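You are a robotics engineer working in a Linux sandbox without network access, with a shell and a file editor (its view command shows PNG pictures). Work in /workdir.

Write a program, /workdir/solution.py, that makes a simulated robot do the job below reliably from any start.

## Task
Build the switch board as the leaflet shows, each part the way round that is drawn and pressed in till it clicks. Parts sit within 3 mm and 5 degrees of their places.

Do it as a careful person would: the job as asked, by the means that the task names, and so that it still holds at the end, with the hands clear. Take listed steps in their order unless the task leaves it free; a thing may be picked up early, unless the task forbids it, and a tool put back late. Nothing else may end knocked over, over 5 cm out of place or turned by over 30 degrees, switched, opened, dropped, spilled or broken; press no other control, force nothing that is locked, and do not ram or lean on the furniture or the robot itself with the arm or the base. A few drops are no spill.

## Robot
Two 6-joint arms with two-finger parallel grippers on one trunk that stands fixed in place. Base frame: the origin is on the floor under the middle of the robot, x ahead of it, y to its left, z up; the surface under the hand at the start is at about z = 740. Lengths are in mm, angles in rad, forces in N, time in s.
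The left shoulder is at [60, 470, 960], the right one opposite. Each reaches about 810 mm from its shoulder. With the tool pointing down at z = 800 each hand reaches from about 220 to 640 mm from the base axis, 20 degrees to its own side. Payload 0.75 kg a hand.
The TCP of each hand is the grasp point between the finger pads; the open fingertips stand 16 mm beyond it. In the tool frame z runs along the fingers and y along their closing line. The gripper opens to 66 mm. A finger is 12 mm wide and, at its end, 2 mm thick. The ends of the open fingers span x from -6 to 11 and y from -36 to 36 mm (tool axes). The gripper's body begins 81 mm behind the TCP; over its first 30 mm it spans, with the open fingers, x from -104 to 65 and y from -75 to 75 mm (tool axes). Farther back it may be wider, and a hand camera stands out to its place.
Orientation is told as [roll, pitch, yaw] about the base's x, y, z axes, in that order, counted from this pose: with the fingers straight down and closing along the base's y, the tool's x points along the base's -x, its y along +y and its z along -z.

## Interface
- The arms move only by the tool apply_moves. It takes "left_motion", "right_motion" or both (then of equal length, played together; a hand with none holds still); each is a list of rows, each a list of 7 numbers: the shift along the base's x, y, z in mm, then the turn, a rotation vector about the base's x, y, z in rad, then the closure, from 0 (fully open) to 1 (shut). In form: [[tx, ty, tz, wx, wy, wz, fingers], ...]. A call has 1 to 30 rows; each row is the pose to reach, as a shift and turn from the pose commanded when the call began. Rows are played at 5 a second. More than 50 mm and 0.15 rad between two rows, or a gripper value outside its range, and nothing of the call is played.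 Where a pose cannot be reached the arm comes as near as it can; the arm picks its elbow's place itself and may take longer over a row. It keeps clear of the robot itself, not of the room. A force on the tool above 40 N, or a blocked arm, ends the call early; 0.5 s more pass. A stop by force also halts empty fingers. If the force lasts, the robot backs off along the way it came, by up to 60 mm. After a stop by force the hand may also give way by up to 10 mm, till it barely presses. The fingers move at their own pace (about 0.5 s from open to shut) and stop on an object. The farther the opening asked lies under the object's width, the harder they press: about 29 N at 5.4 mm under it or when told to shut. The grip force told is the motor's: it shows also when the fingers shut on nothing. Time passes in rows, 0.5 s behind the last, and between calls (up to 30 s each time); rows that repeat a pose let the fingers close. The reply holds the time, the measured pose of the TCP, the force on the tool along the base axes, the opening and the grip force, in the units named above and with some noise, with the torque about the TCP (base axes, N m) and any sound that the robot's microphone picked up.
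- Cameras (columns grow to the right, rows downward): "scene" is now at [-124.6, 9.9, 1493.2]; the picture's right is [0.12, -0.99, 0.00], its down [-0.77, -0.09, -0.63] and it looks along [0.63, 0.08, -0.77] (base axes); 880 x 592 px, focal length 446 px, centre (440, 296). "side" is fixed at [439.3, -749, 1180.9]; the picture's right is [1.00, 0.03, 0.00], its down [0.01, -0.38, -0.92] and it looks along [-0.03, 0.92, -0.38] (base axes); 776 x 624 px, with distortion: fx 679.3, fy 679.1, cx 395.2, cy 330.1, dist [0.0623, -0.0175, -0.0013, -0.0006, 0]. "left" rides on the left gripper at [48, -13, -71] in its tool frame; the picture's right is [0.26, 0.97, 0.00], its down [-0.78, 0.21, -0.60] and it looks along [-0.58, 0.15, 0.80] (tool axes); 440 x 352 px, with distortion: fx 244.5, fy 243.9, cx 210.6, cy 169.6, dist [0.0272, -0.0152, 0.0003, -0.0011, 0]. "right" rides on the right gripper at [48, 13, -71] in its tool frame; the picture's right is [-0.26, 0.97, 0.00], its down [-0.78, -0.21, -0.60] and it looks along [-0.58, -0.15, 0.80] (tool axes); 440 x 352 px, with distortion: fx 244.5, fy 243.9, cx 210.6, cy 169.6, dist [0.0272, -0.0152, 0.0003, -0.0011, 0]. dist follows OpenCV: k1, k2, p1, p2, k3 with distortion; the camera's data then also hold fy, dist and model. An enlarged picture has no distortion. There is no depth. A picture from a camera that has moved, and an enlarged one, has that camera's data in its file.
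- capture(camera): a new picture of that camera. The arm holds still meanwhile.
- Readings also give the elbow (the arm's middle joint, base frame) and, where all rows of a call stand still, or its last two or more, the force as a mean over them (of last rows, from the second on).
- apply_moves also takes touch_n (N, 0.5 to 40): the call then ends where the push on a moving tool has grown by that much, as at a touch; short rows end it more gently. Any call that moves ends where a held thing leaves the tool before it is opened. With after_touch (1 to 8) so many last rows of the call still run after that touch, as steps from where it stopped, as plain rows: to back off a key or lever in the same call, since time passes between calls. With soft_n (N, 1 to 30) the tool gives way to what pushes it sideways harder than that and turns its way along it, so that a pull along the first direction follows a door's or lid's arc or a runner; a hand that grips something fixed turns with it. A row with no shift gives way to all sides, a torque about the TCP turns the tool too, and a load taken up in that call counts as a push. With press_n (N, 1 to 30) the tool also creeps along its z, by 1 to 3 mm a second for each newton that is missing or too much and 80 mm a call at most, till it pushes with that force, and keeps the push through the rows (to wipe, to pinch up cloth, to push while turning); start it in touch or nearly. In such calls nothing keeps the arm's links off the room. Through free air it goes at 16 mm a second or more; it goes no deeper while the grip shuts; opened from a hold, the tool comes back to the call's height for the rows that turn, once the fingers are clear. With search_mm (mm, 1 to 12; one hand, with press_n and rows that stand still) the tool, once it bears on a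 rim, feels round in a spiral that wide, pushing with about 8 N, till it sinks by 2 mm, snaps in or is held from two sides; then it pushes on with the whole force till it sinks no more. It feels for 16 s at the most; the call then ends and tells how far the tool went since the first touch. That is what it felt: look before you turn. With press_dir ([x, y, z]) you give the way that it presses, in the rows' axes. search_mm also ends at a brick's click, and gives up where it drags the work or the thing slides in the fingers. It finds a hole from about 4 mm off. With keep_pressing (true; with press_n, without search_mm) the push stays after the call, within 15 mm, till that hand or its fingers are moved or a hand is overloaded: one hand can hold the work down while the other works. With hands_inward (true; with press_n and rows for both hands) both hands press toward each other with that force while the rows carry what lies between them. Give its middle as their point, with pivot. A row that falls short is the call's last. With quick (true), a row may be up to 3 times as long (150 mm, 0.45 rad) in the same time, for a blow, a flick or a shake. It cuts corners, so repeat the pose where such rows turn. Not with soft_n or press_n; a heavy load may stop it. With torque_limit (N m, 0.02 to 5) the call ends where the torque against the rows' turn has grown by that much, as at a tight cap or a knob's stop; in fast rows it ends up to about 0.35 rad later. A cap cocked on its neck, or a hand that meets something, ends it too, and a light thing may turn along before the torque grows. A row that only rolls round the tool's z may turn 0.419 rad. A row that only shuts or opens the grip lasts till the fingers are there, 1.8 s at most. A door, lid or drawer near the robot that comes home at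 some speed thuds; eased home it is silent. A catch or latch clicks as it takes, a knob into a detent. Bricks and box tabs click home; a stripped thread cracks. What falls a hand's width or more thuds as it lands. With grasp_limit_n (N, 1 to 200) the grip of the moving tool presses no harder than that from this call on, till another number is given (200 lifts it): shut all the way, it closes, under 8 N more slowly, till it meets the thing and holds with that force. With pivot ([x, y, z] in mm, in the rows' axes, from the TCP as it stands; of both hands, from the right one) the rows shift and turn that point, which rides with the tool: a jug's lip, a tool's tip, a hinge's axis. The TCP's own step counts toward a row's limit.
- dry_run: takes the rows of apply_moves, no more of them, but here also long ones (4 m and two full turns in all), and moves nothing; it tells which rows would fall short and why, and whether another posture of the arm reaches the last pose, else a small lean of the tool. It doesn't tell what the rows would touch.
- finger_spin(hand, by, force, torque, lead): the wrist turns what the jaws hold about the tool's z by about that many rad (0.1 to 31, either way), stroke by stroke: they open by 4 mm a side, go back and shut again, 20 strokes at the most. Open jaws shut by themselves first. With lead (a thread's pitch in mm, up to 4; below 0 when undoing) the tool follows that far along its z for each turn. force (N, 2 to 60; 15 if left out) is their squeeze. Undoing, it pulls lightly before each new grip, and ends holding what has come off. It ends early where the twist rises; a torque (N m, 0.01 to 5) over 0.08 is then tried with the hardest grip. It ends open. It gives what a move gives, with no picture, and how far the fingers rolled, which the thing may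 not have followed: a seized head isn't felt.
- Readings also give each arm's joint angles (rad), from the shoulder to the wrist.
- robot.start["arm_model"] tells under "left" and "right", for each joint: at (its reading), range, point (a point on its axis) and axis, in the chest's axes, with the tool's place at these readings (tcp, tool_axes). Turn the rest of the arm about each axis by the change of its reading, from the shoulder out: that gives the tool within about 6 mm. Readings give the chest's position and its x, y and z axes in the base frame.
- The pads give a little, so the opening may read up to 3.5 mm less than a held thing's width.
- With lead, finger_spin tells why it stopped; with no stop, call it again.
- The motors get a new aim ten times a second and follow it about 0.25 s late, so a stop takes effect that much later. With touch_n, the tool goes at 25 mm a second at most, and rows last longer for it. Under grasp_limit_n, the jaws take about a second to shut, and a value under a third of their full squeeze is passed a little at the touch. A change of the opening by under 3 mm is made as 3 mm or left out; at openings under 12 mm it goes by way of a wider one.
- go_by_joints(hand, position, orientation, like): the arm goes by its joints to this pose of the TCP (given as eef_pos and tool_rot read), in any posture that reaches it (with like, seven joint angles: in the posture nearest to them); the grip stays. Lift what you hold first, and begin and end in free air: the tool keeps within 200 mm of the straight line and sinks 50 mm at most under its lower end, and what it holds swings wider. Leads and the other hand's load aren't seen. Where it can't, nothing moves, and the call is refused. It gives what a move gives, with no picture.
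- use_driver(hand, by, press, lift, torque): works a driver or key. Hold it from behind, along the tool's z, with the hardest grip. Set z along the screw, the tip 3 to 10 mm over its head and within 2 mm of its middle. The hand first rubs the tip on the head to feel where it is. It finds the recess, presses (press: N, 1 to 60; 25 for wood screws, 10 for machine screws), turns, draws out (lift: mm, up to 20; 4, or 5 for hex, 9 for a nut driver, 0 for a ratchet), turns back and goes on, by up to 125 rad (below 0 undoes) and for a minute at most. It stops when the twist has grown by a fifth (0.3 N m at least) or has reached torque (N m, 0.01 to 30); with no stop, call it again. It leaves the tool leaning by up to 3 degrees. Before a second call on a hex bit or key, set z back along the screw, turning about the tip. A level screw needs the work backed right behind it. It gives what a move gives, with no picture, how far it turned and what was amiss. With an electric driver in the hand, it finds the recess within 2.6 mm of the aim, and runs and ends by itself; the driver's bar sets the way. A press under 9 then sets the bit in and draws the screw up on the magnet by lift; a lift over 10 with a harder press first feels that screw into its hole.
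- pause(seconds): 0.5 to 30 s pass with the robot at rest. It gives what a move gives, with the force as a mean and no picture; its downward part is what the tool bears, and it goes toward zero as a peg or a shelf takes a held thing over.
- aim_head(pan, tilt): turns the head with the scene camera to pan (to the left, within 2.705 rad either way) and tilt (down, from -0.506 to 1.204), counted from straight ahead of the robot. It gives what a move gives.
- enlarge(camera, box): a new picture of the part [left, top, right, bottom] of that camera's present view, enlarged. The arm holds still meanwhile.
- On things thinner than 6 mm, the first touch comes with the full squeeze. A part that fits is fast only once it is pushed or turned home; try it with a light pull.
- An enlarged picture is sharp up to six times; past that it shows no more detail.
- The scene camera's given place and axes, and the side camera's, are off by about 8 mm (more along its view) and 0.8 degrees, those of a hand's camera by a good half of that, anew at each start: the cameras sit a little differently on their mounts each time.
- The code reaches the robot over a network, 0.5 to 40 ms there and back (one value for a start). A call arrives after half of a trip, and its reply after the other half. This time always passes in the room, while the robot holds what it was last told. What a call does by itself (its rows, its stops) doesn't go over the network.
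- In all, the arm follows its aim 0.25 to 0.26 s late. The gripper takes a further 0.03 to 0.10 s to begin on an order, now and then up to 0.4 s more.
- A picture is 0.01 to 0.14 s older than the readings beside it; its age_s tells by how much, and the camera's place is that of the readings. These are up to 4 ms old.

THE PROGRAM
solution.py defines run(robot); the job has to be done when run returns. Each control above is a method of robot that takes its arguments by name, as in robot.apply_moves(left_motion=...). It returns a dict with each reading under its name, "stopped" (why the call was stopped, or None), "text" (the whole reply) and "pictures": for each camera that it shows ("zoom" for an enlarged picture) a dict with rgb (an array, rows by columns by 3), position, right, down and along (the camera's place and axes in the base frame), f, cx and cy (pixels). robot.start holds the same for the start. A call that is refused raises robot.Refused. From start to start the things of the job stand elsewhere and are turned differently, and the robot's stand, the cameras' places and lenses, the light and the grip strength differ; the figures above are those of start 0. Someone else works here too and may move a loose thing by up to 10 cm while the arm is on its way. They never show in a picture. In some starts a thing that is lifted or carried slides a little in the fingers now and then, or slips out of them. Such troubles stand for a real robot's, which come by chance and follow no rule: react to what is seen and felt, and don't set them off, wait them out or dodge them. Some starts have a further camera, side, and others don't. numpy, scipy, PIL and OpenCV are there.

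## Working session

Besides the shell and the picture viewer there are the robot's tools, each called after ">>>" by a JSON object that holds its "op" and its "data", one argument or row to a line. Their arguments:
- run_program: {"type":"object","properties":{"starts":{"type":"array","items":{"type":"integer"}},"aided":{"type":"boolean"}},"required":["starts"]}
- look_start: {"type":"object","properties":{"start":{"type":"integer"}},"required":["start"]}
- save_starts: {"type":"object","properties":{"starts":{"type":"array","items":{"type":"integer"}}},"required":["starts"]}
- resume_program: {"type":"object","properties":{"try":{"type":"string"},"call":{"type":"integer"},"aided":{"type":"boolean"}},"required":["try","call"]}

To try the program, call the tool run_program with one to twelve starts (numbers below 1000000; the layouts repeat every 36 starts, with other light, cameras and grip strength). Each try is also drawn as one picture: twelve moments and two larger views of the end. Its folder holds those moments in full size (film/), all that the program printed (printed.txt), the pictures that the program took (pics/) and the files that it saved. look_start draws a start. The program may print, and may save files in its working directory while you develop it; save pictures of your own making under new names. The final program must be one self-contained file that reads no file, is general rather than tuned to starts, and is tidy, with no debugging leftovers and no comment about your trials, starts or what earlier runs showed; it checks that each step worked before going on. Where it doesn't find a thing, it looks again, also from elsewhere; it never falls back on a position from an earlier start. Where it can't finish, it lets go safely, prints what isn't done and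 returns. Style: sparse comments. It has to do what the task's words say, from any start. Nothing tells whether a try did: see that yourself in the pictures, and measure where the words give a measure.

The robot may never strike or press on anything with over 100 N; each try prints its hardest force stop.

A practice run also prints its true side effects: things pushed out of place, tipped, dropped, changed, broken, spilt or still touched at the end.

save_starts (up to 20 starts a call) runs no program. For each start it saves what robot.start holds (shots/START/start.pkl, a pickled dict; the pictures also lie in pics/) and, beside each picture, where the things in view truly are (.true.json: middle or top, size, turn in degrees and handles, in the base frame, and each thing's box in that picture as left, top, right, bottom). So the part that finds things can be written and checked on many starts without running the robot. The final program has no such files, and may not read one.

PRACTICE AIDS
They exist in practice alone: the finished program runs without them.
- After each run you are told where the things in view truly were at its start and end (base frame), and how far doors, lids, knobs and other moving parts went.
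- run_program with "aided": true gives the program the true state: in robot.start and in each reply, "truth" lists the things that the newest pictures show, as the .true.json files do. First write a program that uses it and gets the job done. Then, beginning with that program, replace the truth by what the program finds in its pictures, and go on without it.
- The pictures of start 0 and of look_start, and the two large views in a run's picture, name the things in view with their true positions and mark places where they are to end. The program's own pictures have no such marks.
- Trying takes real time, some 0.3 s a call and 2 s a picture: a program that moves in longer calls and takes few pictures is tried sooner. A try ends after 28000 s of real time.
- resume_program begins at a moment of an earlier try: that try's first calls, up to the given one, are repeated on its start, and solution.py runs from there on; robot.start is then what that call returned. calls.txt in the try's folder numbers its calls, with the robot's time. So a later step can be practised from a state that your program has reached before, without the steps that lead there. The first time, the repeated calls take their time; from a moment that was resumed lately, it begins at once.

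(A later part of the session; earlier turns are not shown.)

```bash
cd /workdir && cat src/world.py src/plan.py
```

```text
from survey import *


# ---------------------------------------------------------------- what lies where

CELL, MAP_CORNER = 2.0, np.array([-100.0, -900.0])
MAP = MAP_CORNER + CELL * np.moveaxis(np.mgrid[:550, :900], 0, -1)
SIDES_UP = [pose(turn=np.pi / 2 * axis) for axis in (0 * X, X, -X, Y, -Y, 2 * X)]


def cell_of(points):
    index = ((points[..., :2] - np.float32(MAP_CORNER)) / CELL + 0.5).astype(np.int32)
    return np.clip(index[..., 0], 0, len(MAP) - 1) * MAP.shape[1] + np.clip(index[..., 1], 0, MAP.shape[1] - 1)


def stances(shape, sides_up, count, span=2 * np.pi, floor=BENCH_Z):
    """Poses in which a shape stands on the floor, with its middle over the origin."""
    standing = [pose(np.r_[-apply(side, shape.middle)[:2], floor - apply(side, shape.corners)[:, 2].min()]) @ side
                for side in sides_up]
    if 0 <= shape.low[2] < 1:
        standing[0][2, 3] = floor
    return [flat(0, 0, 0, k * span / count) @ T for T in standing for k in range(count)]


def heights(solids):
    """Map of the tops of convex solids."""
    layer = np.full(MAP.shape[:2], BENCH_Z, np.float32)
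    for points in sorted(solids, key=lambda p: p[:, 2].max()):
        outline = cv2.convexHull(np.int32(16 * (points[:, 1::-1] - MAP_CORNER[::-1]) / CELL))
        cv2.fillConvexPoly(layer, outline, float(points[:, 2].max()), shift=4)
    return layer


def room_in(free):
    return CELL * cv2.distanceTransform(np.uint8(free), cv2.DIST_L2, 5)


class Terrain:
    """The heights of everything on the bench but one thing."""

    def __init__(self, world, but=None):
        solids = [apply(T, solid) for shape, T in solids_of(world.things, [but]) for solid in shape.solids]
        self.bench, self.known = world.bench, heights(solids)
        self.height = np.maximum(world.clutter, self.known)
        self.widened = {margin: grow(self.height, int(margin / CELL)) for margin in (0, 4, 12)}

    def clearance(self, points, margin):
        """Least height of each set of points over whatever lies within the margin of them."""
        return (points[..., 2] - self.widened[margin].take(cell_of(points))).min(-1)

    def free_places(self, thing, sides_up):
        """Poses in which a thing could be set down for a new grip."""
        floor = BATTEN_Z if thing.large else BENCH_Z
        room = room_in(self.bench & (self.known == BENCH_Z) & (self.height <= floor))
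        size = thing.shape.high - thing.shape.low
        merit = np.minimum(room, thing.shape.radius + 35) - 0.05 * norm(MAP - (350, 0))
        merit[(room < size[:2].min() / 2 + 5) | (MAP[..., 0] > (680 if thing.large else 560))] = -np.inf
        x, y = np.meshgrid(*np.linspace(thing.shape.low, thing.shape.high, 15).T[:2])
        footprint = np.r_[np.c_[x.ravel(), y.ravel(), 0 * x.ravel()], thing.shape.corners]
        places = []
        for _ in range(20):
            if merit.max() > -np.inf:
                spot = MAP.reshape(-1, 2)[merit.argmax()]
                merit[norm(MAP - spot) < (30 if thing.large else 60)] = -np.inf
                places += [flat(*spot, 0) @ T for T in stances(thing.shape, sides_up, 16, floor=floor)]
        return [T for T in places if room.take(cell_of(apply(T, footprint))).min() > (4 if thing.large else 10)]


class World:
    """The box, the parts and the clutter, in axes that are levelled on the box."""

    def __init__(self):
        self.things, self.fitted = [], []
        self.correction, self.scenery, self.former, self.mirages = np.eye(4), 0, [], []

    @property
    def loose(self):
        return [thing for thing in self.things if thing not in self.fitted]

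    def spare(self, kind):
        return [thing for thing in self.loose if thing.kind == kind]

    def missing(self):
        kinds = ['box'] + [step.kind for step in STEPS]
        for thing in self.things:
            kinds.remove(thing.kind)
        return sorted(kinds, key=lambda kind: -SHAPES[kind].radius)

    def forget(self, thing):
        """Drops a thing that a closer look did not show."""
        self.things.remove(thing)
        self.mirages.append(thing)

    def survey(self, tiles):
        """Brings the places of the loose parts and the clutter up to date from the head's pictures."""
        view = Overview(tiles, self.correction)
        first = not self.things
        if first:
            self.find_box(view)
        for thing in self.loose:
            seen = view.examine(thing.kind, thing.T, (3, 3, 1, 0.02, 0.02, 0.1), solids_of(self.things, [thing]))
            if seen.quality > max(0.18, 0.7 * thing.quality):
                thing.T = seen.T
            else:
                self.things.remove(thing)
        if not first:
            self.find_in_board(view)
        changed = cv2.blur(np.float32(norm(view.small - self.scenery) > 25), (5, 5)) > 0.4
        changed |= view.covered(solids_of(thing for thing in self.former if thing.kind in self.missing()), 2)
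        self.find_parts(view, SIDES_UP[:1] if first else SIDES_UP, changed)
        self.map_clutter(view)
        if not self.missing():
            self.scenery, self.former = view.small, [copy.copy(thing) for thing in self.things]
        return view

    def search(self, tiles, correction, in_the_way):
        """Looks for the missing parts in the pictures of a hand's camera."""
        view = Overview(tiles, correction)
        self.find_in_board(view)
        self.find_parts(view, SIDES_UP, ~view.covered(in_the_way, 3), 0.3)

    def find_large(self, view, kind, floor, sigma):
        others = solids_of(self.things)
        where = cv2.blur(np.float32(view.bench & ~view.bare), (40, 40)) > 0.4
        turns = stances(SHAPES[kind], SIDES_UP[:1], 24, (2 if kind == 'box' else 1) * np.pi, floor)
        found = [Thing(kind, None)]
        for T in view.guesses(SHAPES[kind], turns, where, 4):
            for start in (T, self.resting(view, SHAPES[kind], T))[:2 if others else 1]:
                if best_of(found).quality < 0.45:
                    found += view.identify([kind], view.examine(kind, start, sigma, others).T, sigma, others)
        return [thing for thing in [best_of(found)] if thing.quality > (0.13 if kind == 'box' else 0.3)]

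    def find_box(self, view):
        sigma = (10, 10, 10, 0.02, 0.02, 0.2)
        found = self.find_large(view, 'box', BENCH_Z, sigma)
        if not found:
            raise Setback('the box is not in sight')
        box = found[0]
        for _ in range(3):
            level = flat(*box.T[:2, 3], BENCH_Z, yaw_of(box.T))
            self.correction = level @ inv(box.T) @ self.correction
            view.T = self.correction @ view.told
            box = view.examine('box', level, sigma, [])
        box.T = level
        self.things, self.fitted = [box], [box]

    def resting(self, view, shape, T):
        """Slides a pose on the bench along the line of sight onto whatever large thing is in the way."""
        eye, middle = view.T[:3, 3], apply(T, shape.middle)
        rays = unit(apply(T, shape.corners) - eye)
        depth, _, normal, owner = cast(solids_of(t for t in self.things if t.large or t in self.fitted), eye, rays)
        level = np.where((owner >= 0) & (normal[:, 2] > 0.8), eye[2] + depth * rays[:, 2], BENCH_Z)
        rise = np.percentile(level, 80 if shape.radius > 60 else 50) - BENCH_Z
        return pose(rise * (eye - middle) / (eye - middle)[2]) @ T

    def find_in_board(self, view):
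        """Looks for the missing parts in and on their own places."""
        for step in STEPS:
            seat, others = self.things[0].T @ step.place, solids_of(self.things)
            taken = any(thing.kind == step.kind and norm((thing.T - seat)[:2, 3]) < 15 for thing in self.things)
            if step.kind in self.missing() and not taken:
                seen = best_of([view.examine(step.kind, raised(seat, height), (3, 3, 2, 0.05, 0.05, 0.05), others)
                                for height in (2, step.entry / 2, step.entry)])
                if seen.quality > 0.3:
                    self.things.append(seen)

    def find_parts(self, view, sides_up, where, least=0):
        for kind in self.missing():
            if SHAPES[kind].radius > 60:
                self.things += self.find_large(view, kind, BATTEN_Z, (10, 10, 15, 0.08, 0.08, 0.2))
        kinds = [kind for kind in self.missing() if SHAPES[kind].radius < 60]
        twice = [a for a, b in itertools.combinations(self.mirages, 2) if norm(a.middle - b.middle) < 8]
        where = where & ~view.covered(solids_of(twice), 3)
        where &= (grow(view.bench, 7) > 0) & (cv2.blur(np.float32(view.bare), (5, 5)) < 0.6)
        where &= (grow(view.bare | view.covered(solids_of(self.things), 0), 25) > 0) & view.unexplained(solids_of(self.things))
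        upright = len(sides_up) == 1
        turns = {kind: stances(SHAPES[kind], sides_up, 12, np.pi) for kind in kinds}
        sigma = (5, 5, 1, 0.005, 0.005, 0.2) if upright else (4, 4, 4, 0.15, 0.15, 0.15)
        settle = (lambda shape, T: T) if upright else (lambda shape, T: self.resting(view, shape, T))
        found = view.detect(kinds, turns, sigma, where, solids_of(self.things), settle)
        if not upright: print('  found', [(t.kind, round(t.quality, 2), t.middle.round().tolist(), round(np.degrees(tilt_of(t.T)))) for t in found])  # DEV
        self.things += [thing for thing in found if thing.quality > least * (0.6 if 'link' in thing.kind else 1)]

    def map_clutter(self, view):
        """Estimates the heights of all that is not part of the job from its width."""
        pixels = (view.project(np.dstack([MAP, np.full(MAP.shape[:2], BENCH_Z + 5)])) + 0.5) / COARSE - 0.5

        def on_map(marks):
            return cv2.remap(np.uint8(marks), np.float32(pixels), None, cv2.INTER_NEAREST)

        strange = on_map(view.bench & ~view.bare & ~view.covered(solids_of(self.things), 2))
        strange = cv2.morphologyEx(strange, cv2.MORPH_OPEN, np.ones((4, 4)))
        self.bench = room_in(on_map(view.bench)) > 15
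        height = np.maximum(2.2 * grow(room_in(strange), 8), 22)
        wooden = cv2.blur(np.float32(on_map(view.like[PAINTS.index('pine')] > 0.3)), (11, 11)) > 0.1
        self.clutter = np.where(strange & self.bench, np.where(wooden & (height < 36), BATTEN_Z, BENCH_Z + height), BENCH_Z)
        for thing in self.loose:
            if thing.large:
                corners = apply(thing.T, thing.shape.corners)
                under = grow(heights([corners]), 4) > BENCH_Z
                self.clutter[under] = np.clip(corners[:, 2].min(), BENCH_Z + 1, BATTEN_Z)
        self.clutter[MAP[..., 0] < 160] = 835
        for side in SIDES:
            self.clutter[norm(MAP - shoulder(side)[:2]) < 110] = 1000
from world import *


# ---------------------------------------------------------------- choosing grips

HOVER = 35.0
REGRIP_COST = 1.0
SWING = 0.09
TILTS = np.radians([-55, -48, -44, -40, -30, -15, 0, 15, 30, 40, 48, 55, 62])
Handle = collections.namedtuple('Handle', 'x y heading width z room cost skew', defaults=[None])


def handles(kind):
    """Pairs of faces or corners to hold. Room is the free length along faces, skew the offset of corners on the pads."""
    across = np.pi / 2
    if kind == 'frame':
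        return ([Handle(0, 0, across, 11.4, 2.5, 45, 0)] +
                [Handle(x, y, across, 18.1, -3.7, 8, 1) for x, y in ((74, 67.5), (74, 0), (-74, 0))] +
                [Handle(x, y, 0, 13.9, -3.7, 8, 1.2) for x in (-ROW, ROW) for y in (-95, 95)])
    if kind == 'cover':
        return ([Handle(0, y, across, 43.9, -3.5, 0, 0.3) for y in (-16, 16)] +
                [Handle(77.5, y, across, 19, -3.5, 12, 0.5 + y / 200) for y in (0, 67.5)] +
                [Handle(-77.5, y, across, 19, -3.5, 0, 0.6) for y in (-15, 15)] +
                [Handle(x, y, 0, 15.3, -3.5, 0, 0.8 if min(x, y) > 0 else 1.1) for x in (-ROW, ROW) for y in (-98.3, 98.3)])
    if kind == 'knob':
        return [Handle(0, 0, 0, 29.5, 3.5, 0, 0, 0)]
    length, width = (SHAPES[kind].high - SHAPES[kind].low)[:2]
    z = 8.5 if 'link' in kind else 10.5 if kind == 'fuse carrier' else 21
    found = [Handle(0, 0, 0, width, z, max(length / 2 - 9, 0), 0.1 * (width > length + 5)),
             Handle(0, 0, across, length, z, max(width / 2 - 9, 0), 0.1 * (length > width + 5) + 0.5 * (kind == 'fuse base'))]
    diagonal = np.hypot(length, width)
    for side, (twisted, cost) in itertools.product((-1, 1), ((0, 2.5), (0.14, 3.7), (0.27, 6)) if 'link' in kind else [(0, 4)]):
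        heading = side * (np.arctan2(length, width) + twisted * np.sign(width - length))
        found.append(Handle(0, 0, heading, diagonal * np.cos(twisted), z - 5 * twisted, 0, cost, diagonal / 2 * twisted))
    return found


class Grip:
    """A pose of the tool in a part's axes."""

    def __init__(self, tool, width, cost, by_corners, swing):
        self.tool = tool = tool @ pose(TIP, swing * X) @ pose(-TIP)
        self.width, self.cost, self.square = width, cost + 15 * abs(swing), not (by_corners or swing)
        self.swing = swing  # DEV
        self.opening, self.squeeze = min(width + 10, 66), 9 if by_corners else 200
        self.fingers, self.hand = apply(tool, finger_points(self.opening)), apply(tool, HAND_POINTS)


@functools.cache
def grips(kind):
    shape, found = SHAPES[kind], []
    for x, y, heading, width, z, room, cost, skew in handles(kind):
        by_corners = skew is not None and kind != 'knob'
        when_fallen = [] if by_corners or shape.radius > 60 else np.radians([-135, -90, 90, 135])
        for tilt, turn, slide in itertools.product([*TILTS, *when_fallen], (0, np.pi), {0, room, -room}):
            if slide * tilt <= 0 and not (by_corners and (tilt > 1 or skew > 10 * np.sin(tilt) ** 2)):
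                ahead = slide if skew is None else np.sign(tilt) * (6 * np.sin(tilt) ** 2 + 0.8 * skew)
                height = z + (5 * abs(np.sin(tilt)) if abs(tilt) < 2 else 2)
                tip = apply(flat(x, y, height, heading + turn), ahead * X)
                price = cost + 0.3 * abs(slide) / max(room, 13) + 0.25 * tilt ** 2 + (abs(tilt) > 1.2)
                may_swing = skew is None and shape.radius < 60 and 0.5 < abs(tilt) < 1.2 and abs(slide) == room
                for swing in (0, SWING, -SWING) if may_swing else [0]:
                    found.append(Grip(hand(tip, heading + turn, tilt), width, price, by_corners, swing))
    return [grip for grip in found if shape.distance(grip.fingers).min() > 1 and shape.distance(grip.hand).min() > 6]


def blindness(shape, grip):
    """How badly the hand's camera sees a held part: a small one only from above, or a large one only edge-on."""
    eye = apply(grip.tool, CAMERA)
    if shape.radius > 60:
        return 5 * np.exp(-(eye[2] / 30) ** 2)
    beside = np.maximum(np.abs(eye[:2]) - shape.high[:2], 0)
    return np.exp(-5 * norm(beside) / max(eye[2] - shape.high[2], 1))


def sameness(tools, tried):
    """How much each tool pose is like those that were tried."""
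    misses = np.array(tools)[:, None] - np.reshape(tried, (-1, 4, 4))
    return np.exp(-np.square(misses)[..., :3, :3].sum((2, 3)) / 0.3).sum(1)


def strain(arm, tools):
    """How awkward each tool pose is for an arm; infinite where it, or the way down to it, is out of reach."""
    q, spare = arm.solve(np.array([tools, raised(tools, HOVER)]))
    spare = spare.min(0)
    margin = np.minimum(q - Q_LOW, Q_HIGH - q)[..., 3:].min((0, -1))
    margin = np.minimum(margin, np.minimum(q[..., 4] - 0.25, 2.8 - q[..., 2]).min(0))
    cost = 4 * np.exp(-np.maximum(spare, 0) / 9) + np.exp(-np.maximum(margin, 0) / 0.12) + 0.06 * q[0, ..., 3] ** 2
    return np.where((spare > 3) & (margin > 0.05) & (np.abs(q[0] - q[1]).max(-1) < 0.5), cost, np.inf)


def crowding(terrain, fingers, body):
    """How near the fingers and the hand come to other things; infinite where they would touch."""
    free = (terrain.clearance(fingers, 0) > 0.5) & (terrain.clearance(body, 4) > 5)
    near = np.clip(-terrain.clearance(fingers, 4) / 4, 0, 1) + np.clip(1 - terrain.clearance(body, 12) / 14, 0, 1.5)
    return np.where(free, 0.7 * near, np.inf)


def hold_costs(arms, terrain, poses, options):
    """Cost of holding a part at each pose with each arm and grip."""
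    poses = np.array(poses)
    costs = np.stack([strain(arm, poses[:, None] @ np.array([grip.tool for grip in options])) for arm in arms], 1)
    for k, grip in enumerate(options):
        rows = np.flatnonzero(np.isfinite(costs[..., k]).any(1))
        turns, shifts = np.float32(poses[rows, :3, :3].transpose(0, 2, 1)), np.float32(poses[rows, None, :3, 3])
        points = (np.float32(p) @ turns + shifts for p in (grip.fingers, grip.hand))
        costs[rows, :, k] += crowding(terrain, *points)[:, None] + grip.cost / 2
    return costs.reshape(len(poses), -1)


def leaning_costs(arms, terrain, poses, options, most, price):
    """Like hold_costs, but the hand may lean by some angle about each pose, at a price, to reach it."""
    turns = [0 * X] + [0.07 * apply(flat(0, 0, 0, -a), X) for a in np.linspace(0, np.pi, 5)] + [a * X for a in (-0.2, -0.13, 0.13, 0.2)]
    costs = np.inf
    for turn in (turn for turn in turns if norm(turn) <= most):
        leaning = [pose(T[:3, 3], turn) @ pose(-T[:3, 3]) @ T for T in poses]
        costs = np.minimum(costs, hold_costs(arms, terrain, leaning, options) + price * norm(turn))
    return costs


class Transfer:
    """The next carry on the cheapest way of a thing to its seat: there at once, or to a place for a new grip."""

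    def __init__(self, arms, terrain, thing, seat, step, regrip=True):
        options, turns = grips(thing.kind), symmetries(thing.kind)
        starts, goals = ([T @ turn for turn in turns] for T in (thing.T, seat))
        lean, final = 0 if thing.large else 0.25, len(goals)
        taking = leaning_costs(arms, terrain, starts, options, 0 if thing.upright else min(lean, 0.15), 50)
        high, low = (leaning_costs(arms, terrain, raised(goals, share * step.release), options, lean, 22) for share in (1, 0.7))
        failed = [turn @ tool for turn in turns for tool in step.failed_grips]
        stale = np.tile(sameness([grip.tool for grip in options], failed), len(arms))
        blind = np.tile([blindness(thing.shape, grip) for grip in options], len(arms))
        taking += stale / 2
        leaving = np.minimum(high + 0.8, low) + stale + (0.4 + 0.8 * len(step.failed_grips)) * blind
        if regrip and (taking.min(0) + leaving.min(0)).min() > leaving.min() + REGRIP_COST + 0.4:
            places = terrain.free_places(thing, SIDES_UP[:1] if tilt_of(thing.T) < 0.6 else SIDES_UP[:5])
            if places:
                holding, onward = hold_costs(arms, terrain, places, options), leaving.min(0)
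                for _ in range(3):
                    staging = holding + (holding + stale / 2 + onward).min(1, keepdims=True) + REGRIP_COST
                    onward = np.minimum(onward, staging.min(0))
                goals, leaving = goals + places, np.vstack([leaving, staging])
        total = taking.min(0) + leaving.min(0)
        best = total.argmin()
        self.thing, self.cost, self.terrain = thing, total[best], terrain
        self.arm, self.grip = arms[best // len(options)], options[best % len(options)]
        self.start, self.goal = starts[taking[:, best].argmin()], goals[leaving[:, best].argmin()]
        self.final, self.in_reach = leaving[:, best].argmin() < final, np.isfinite(taking).any()

    def refuge(self):
        """A place to set the thing down when it cannot go to its goal."""
        places = self.terrain.free_places(self.thing, SIDES_UP[:1 if tilt_of(self.start) < 0.6 else 6])
        places = [T for T in places if norm((T - self.goal)[:2, 3]) > 50]
        costs = hold_costs([self.arm], self.terrain, places, [self.grip]) if places else np.inf
        return self.start if self.thing.upright or np.isinf(np.min(costs)) else places[costs.argmin()]


def pressing_poses(kind):
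    """Tool poses in a part's axes that push on it evenly, each with its opening."""
    top = {'frame': 11.7, 'cover': 0, 'regulator': 28.4, 'switch': 29.4, 'bell push': 31.5}.get(kind, SHAPES[kind].high[2])
    for heading, tilt in itertools.product(np.arange(24) * np.pi / 12, TILTS):
        along_x, along_y = abs(np.sin(heading)) + 1e-6, abs(np.cos(heading)) + 1e-6
        spread = {'regulator': 11, 'fuse base': min(17.5 / along_x, 8 / along_y), 'cover': 14.5 / along_x}.get(kind, 0)
        if spread < 30:
            tip = apply(flat(0, 0, top + 5 * abs(np.sin(tilt)), heading), 5 * np.cos(tilt) * np.sign(tilt) * X)
            yield hand(tip, heading, tilt), max(2 * spread - 1.4, 0), tilt ** 2 + 0.1 * tilt + 0.8 * (kind == 'fuse base' and spread * along_x < 16)


def plan_press(arms, terrain, step, seat):
    """The arm, the tool pose in the part's axes and the opening that suit best to press a part home."""
    tools, openings, costs = map(np.array, zip(*pressing_poses(step.kind)))
    placed_tools = raised(seat, 2) @ tools
    tips = np.array([apply(raised(T, 1), finger_points(opening)) for T, opening in zip(placed_tools, openings)])
    costs += crowding(terrain, tips, np.array([apply(T, HAND_POINTS) for T in placed_tools]))
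    costs += 1.5 * sameness(tools, step.presses)
    totals = np.array([costs + strain(arm, placed_tools) + 3 * np.exp(-np.maximum(spare, 0) / 15)
                       + 0.1 * np.abs(q - arm.q).max(1) + 0.6 * arm.parked
                       for arm in arms for q, spare in [arm.solve(placed_tools)]])
    if np.isinf(totals.min()):
        raise Setback(f'no hand can press the {step.kind}')
    which, best = divmod(totals.argmin(), len(tools))
    return arms[which], tools[best], openings[best]


def route(arm, terrain, goal, points):
    """Joint targets that lift the hand, take it across at the lowest safe level and lower it to the goal."""
    for level in range(790, 1090, 20):
        start, end = (raised(T, max(0, level - apply(T, TIP)[2])) for T in (arm.tool, goal))
        rise, over = arm.line(arm.q, start), arm.solve(end)[0]
        across = np.linspace(rise[-1], over, int(np.abs((over - rise[-1]) * (2, 2, 1.5, 1, 1, 1)).max() / 0.13) + 2)
        tips = np.array([apply(arm.tool_at(q), TIP) for q in across])
        dip = np.maximum(np.linspace(*tips[[0, -1], 2], len(tips)) - tips[:, 2], 0)
        across[:, 1] -= dip / norm(tips[:, :2] - shoulder(arm.side)[:2])
        room = terrain.clearance(np.array([apply(arm.tool_at(q), points) for q in across]), 12)
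        if room.min() > 12:
            corners = [[q, q] if apply(T, TIP)[2] < level - 5 else [] for q, T in ((rise[-1], arm.tool), (over, goal))]
            return rise + corners[0] + list(across[1:]) + corners[1] + arm.line(over, goal, 22)
    raise Setback('there is no free way for the hand')
```

```bash
cd /workdir && cat src/parts.py
```

```text
from track import *


# ---------------------------------------------------------------- the kit
# Axes of every part as it sits in the board: x to the back, y to the left, z up.

def ring(paint, length, width, hole_length, hole_width, z0, z1, x=0.0, y=0.0):
    ends = [block(paint, (length - hole_length) / 2, width, z0, z1, x + s * (length + hole_length) / 4, y)
            for s in (-1, 1)]
    sides = [block(paint, length, (width - hole_width) / 2, z0, z1, x, y + s * (width + hole_width) / 4)
             for s in (-1, 1)]
    return ends + sides


def body(width):
    return block('black', 39.2, width, 1, 17.7)


def module(paint, slots=1):
    return [block(paint, 44.45, PITCH * slots - 0.7, 17.45, 28.45, rounding=0.75), body(PITCH * slots - 4.3)]


def rocker(paint):
    profile = ((0, 27), (0, 29.4), (19.95, 32), (20.55, 27))
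    return module(paint) + [Solid(paint, np.array([(s * x, y, z) for x, z in profile for y in (-9, 9)])) for s in (-1, 1)]


def link(paint):
    screws = [disc('grey', 5, 21, 22.8, 0, 8.5 * k) for k in range(-2, 3)]
    return [block(paint, 14, 50, -0.2, 14.9, rounding=1.2), block('brass', 8.8, 43.8, 14.9, 21, rounding=0.3)] + screws


def regulator():
    dots = [disc('mark', 2.4, 27, 28.6, 18.5 * np.cos(a), 18.5 * np.sin(a), sides=6) for a in np.arange(8) * np.pi / 4]
    return module('white', 2) + dots + [disc('grey', 6, 28, 34.5), disc('grey', 6, 34.5, 38.5, top=2.6)]


def grid_frame():
    solids = ring('steel', 166, 204, 129.8, 176.2, -4, 0)
    solids += [block('steel', 50.2, 204, -4, 0), block('grey', 11.4, 119.5, 0, 11.7)]
    for x, ribs in ((ROW, (2, 1, -1, -2, -3)), (-ROW, (3, 2, 1, -1, -2, -3))):
        solids += [block('steel', 41, 3.8, -4, 0, x, k * PITCH) for k in ribs]
    return solids


def back_box():
    solids = ring('wood', 166, 204, 152.3, 190.3, 9.6, 51.7) + [block('wood', 166, 204, 5, 9.6), block('pine', 194, 232, 0, 5)]
    for paint, y in (('blue', 45), ('green', -45)):
        solids += ring(paint, 21.3, 57.4, 15, 51, 9.6, 16.4, 0, y)
    for sx, sy in itertools.product((-1, 1), repeat=2):
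        solids += [block('pine', 44, 13, 5, 21, sx * 74.5, sy * 109), block('pine', 13, 44, 5, 21, sx * 90, sy * 93.5)]
    return solids


ROW, PITCH = 45.0, 22.5
PIN_HOLES = [disc('mark', 8.5, 27, 28.6, 11.1)] + [disc('mark', 6.2, 27, 28.6, -8.9, y) for y in (-9.5, 9.5)]
SHAPES = {
    'box': Shape(*back_box()),
    'frame': Shape(*grid_frame()),
    'cover': Shape(*ring('beige', 174, 212, 136.1, 181.4, -7, 0), *ring('beige', 43.9, 190, 13.9, 121.7, -7, 0)),
    'neutral link': Shape(*link('blue')),
    'earth link': Shape(*link('green')),
    'outlet': Shape(*module('white', 2), *PIN_HOLES),
    'regulator': Shape(*regulator()),
    'switch': Shape(*rocker('white')),
    'bell push': Shape(*rocker('beige'), disc('blue', 12, 28, 31.5)),
    'neon': Shape(*module('white'), block('red', 27.9, 13.8, 27, 29.9, rounding=0.4)),
    'aerial outlet': Shape(*module('grey'), disc('brass', 9.55, 28, 32.9), disc('mark', 6, 32, 33.7)),
    'fuse base': Shape(*ring('slate', 44.45, 21.8, 26.4, 10.4, 17.45, 28.5), body(18.2)),
    'fuse carrier': Shape(block('orange', 32, 14, 7.35, 19.3, rounding=1.5), block('grey', 25.9, 9.8, 0.7, 8)),
    'knob': Shape(disc('knob', 30, 0, 14, sides=24, top=29.3), disc('mark', 7, -0.1, 1)),
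}
TELLTALES = {
    'outlet': SHAPES['outlet'].tracing(*PIN_HOLES),
    'regulator': SHAPES['regulator'].tracing(body(40.7)),
    'frame': SHAPES['frame'].tracing(block('steel', 41, 3.8, -4, 0, -ROW, -3 * PITCH)),
}
FAMILIES = [{'outlet', 'regulator'}, {'switch', 'neon', 'aerial outlet', 'bell push'}]


class Thing:
    def __init__(self, kind, T):
        self.kind, self.shape, self.T = kind, SHAPES[kind], T
        self.large, self.quality = self.shape.radius > 60, 0.0

    @property
    def middle(self):
        return apply(self.T, self.shape.middle)

    @property
    def upright(self):
        """Whether it stands on the bench the way up that it sits in the board."""
        return tilt_of(self.T) < 0.1 and self.T[2, 3] < (BATTEN_Z + 10 if self.large else BENCH_Z + 3)

    def distance(self, point):
        return self.shape.distance(apply(inv(self.T), [point]))[0]


def solids_of(things, but=()):
    return [(thing.shape, thing.T) for thing in things if thing not in but]


def look_alikes(kind):
    """Turns of a part that only small details tell apart."""
    quarters = {'outlet': (0, 1, 2, 3), 'regulator': (0, 1), 'frame': (0, 2)}.get(kind, (0,))
    return [flat(0, 0, 0, k * np.pi / 2) for k in quarters]


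def telltale_score(view, kind, T, others):
    """How well the details show that tell a part's way round."""
    marks = [(TELLTALES[kind], np.eye(4))]
    return Fit([view], marks, T, np.repeat([0.02, 0.0002], 3), others, reaches=(3,), spacing=2).score


def symmetries(kind):
    count = {'outlet': 1, 'frame': 1, 'knob': 24}.get(kind, 2)
    return [flat(0, 0, 0, k * 2 * np.pi / count) for k in range(count)]


class Step:
    """A place in the board. Entry and release are the heights over it at which the part engages and is let go."""

    def __init__(self, stage, kind, x, y, z, entry, release):
        self.stage, self.kind, self.place, self.entry, self.release = stage, kind, flat(x, y, z), entry, release
        self.thing, self.tries, self.setbacks, self.failed_grips, self.presses = None, 0, 0, (), ()


FRAME_Z = 55.7


def slot(stage, kind, row, column):
    return Step(stage, kind, row * ROW, column * PITCH, FRAME_Z - 17.4, 17.4, 12)


BACK, FRONT = 1, -1
STEPS = [
    Step(2, 'neutral link', 0, 45, 9.6, 6.8, 2), Step(2, 'earth link', 0, -45, 9.6, 6.8, 2),
    Step(3, 'frame', 0, 0, FRAME_Z, 7, 2),
    slot(4, 'outlet', BACK, 0), slot(4, 'outlet', BACK, 3), slot(4, 'regulator', FRONT, 0),
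    slot(5, 'switch', BACK, 1.5), slot(5, 'switch', BACK, -1.5), slot(5, 'switch', FRONT, 2.5),
    slot(5, 'switch', FRONT, 3.5), slot(5, 'switch', FRONT, -1.5), slot(5, 'switch', FRONT, -3.5),
    slot(6, 'fuse base', BACK, -2.5), slot(6, 'neon', BACK, -3.5),
    slot(6, 'aerial outlet', FRONT, -2.5), slot(6, 'bell push', FRONT, 1.5),
    Step(7, 'fuse carrier', ROW, -2.5 * PITCH, FRAME_Z + 3.7, 7.3, 3), Step(7, 'knob', -ROW, 0, FRAME_Z + 11.2, 8, 3),
    Step(8, 'cover', 0, 0, FRAME_Z + 7, 11.7, 12),
]


# ---------------------------------------------------------------- the gripper

TIP, CAMERA = np.array([3.4, 0.0, 16.2]), np.array([48.0, 0.0, -71.0])


def finger(side, length, opening=0.0):
    return Solid('black', np.array([TIP + (x, side * (opening / 2 + y), -d) for d in (0, length)
                                    for x in (5.05 + 0.199 * d, -5.05 - 0.35 * d) for y in (0.098 * d, 1.42 + 0.454 * d)]))


FINGERS = {side: Shape(finger(side, 70)) for side in (-1, 1)}


def fingers(tool, opening):
    return [(shape, tool @ pose(side * opening / 2 * Y)) for side, shape in FINGERS.items()]


def finger_points(opening):
    depths = np.r_[0:24:3, 24:70:7]
    return np.array([TIP + (x, side * (opening / 2 + y), -d) for side in (-1, 1) for d in depths
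                     for x in (5.05 + 0.199 * d, 0, -5.05 - 0.35 * d) for y in (0.098 * d, 1.42 + 0.454 * d)])


def lattice(low, high):
    return np.array(list(itertools.product(*(np.linspace(a, b, int((b - a) / 17) + 2) for a, b in zip(low, high)))))


HAND_POINTS = np.vstack([lattice(low, high) for low, high in (
    ((-27, -75, -100), (15, 75, -83)), ((30, -21, -80), (54, 21, -66)), ((50, -21, -92), (65, 21, -79)),
    ((-105, -26, -110), (-60, 26, -94)), ((-117, -26, -130), (-102, 26, -114)), ((-30, -33, -230), (30, 33, -180)))])


def hand(tip, heading, tilt):
    """Tool pose with the fingertips at a point, pointing down but for a tilt toward the heading."""
    return flat(*tip, heading) @ pose(turn=(np.pi - tilt) * Y) @ pose(-TIP)
```

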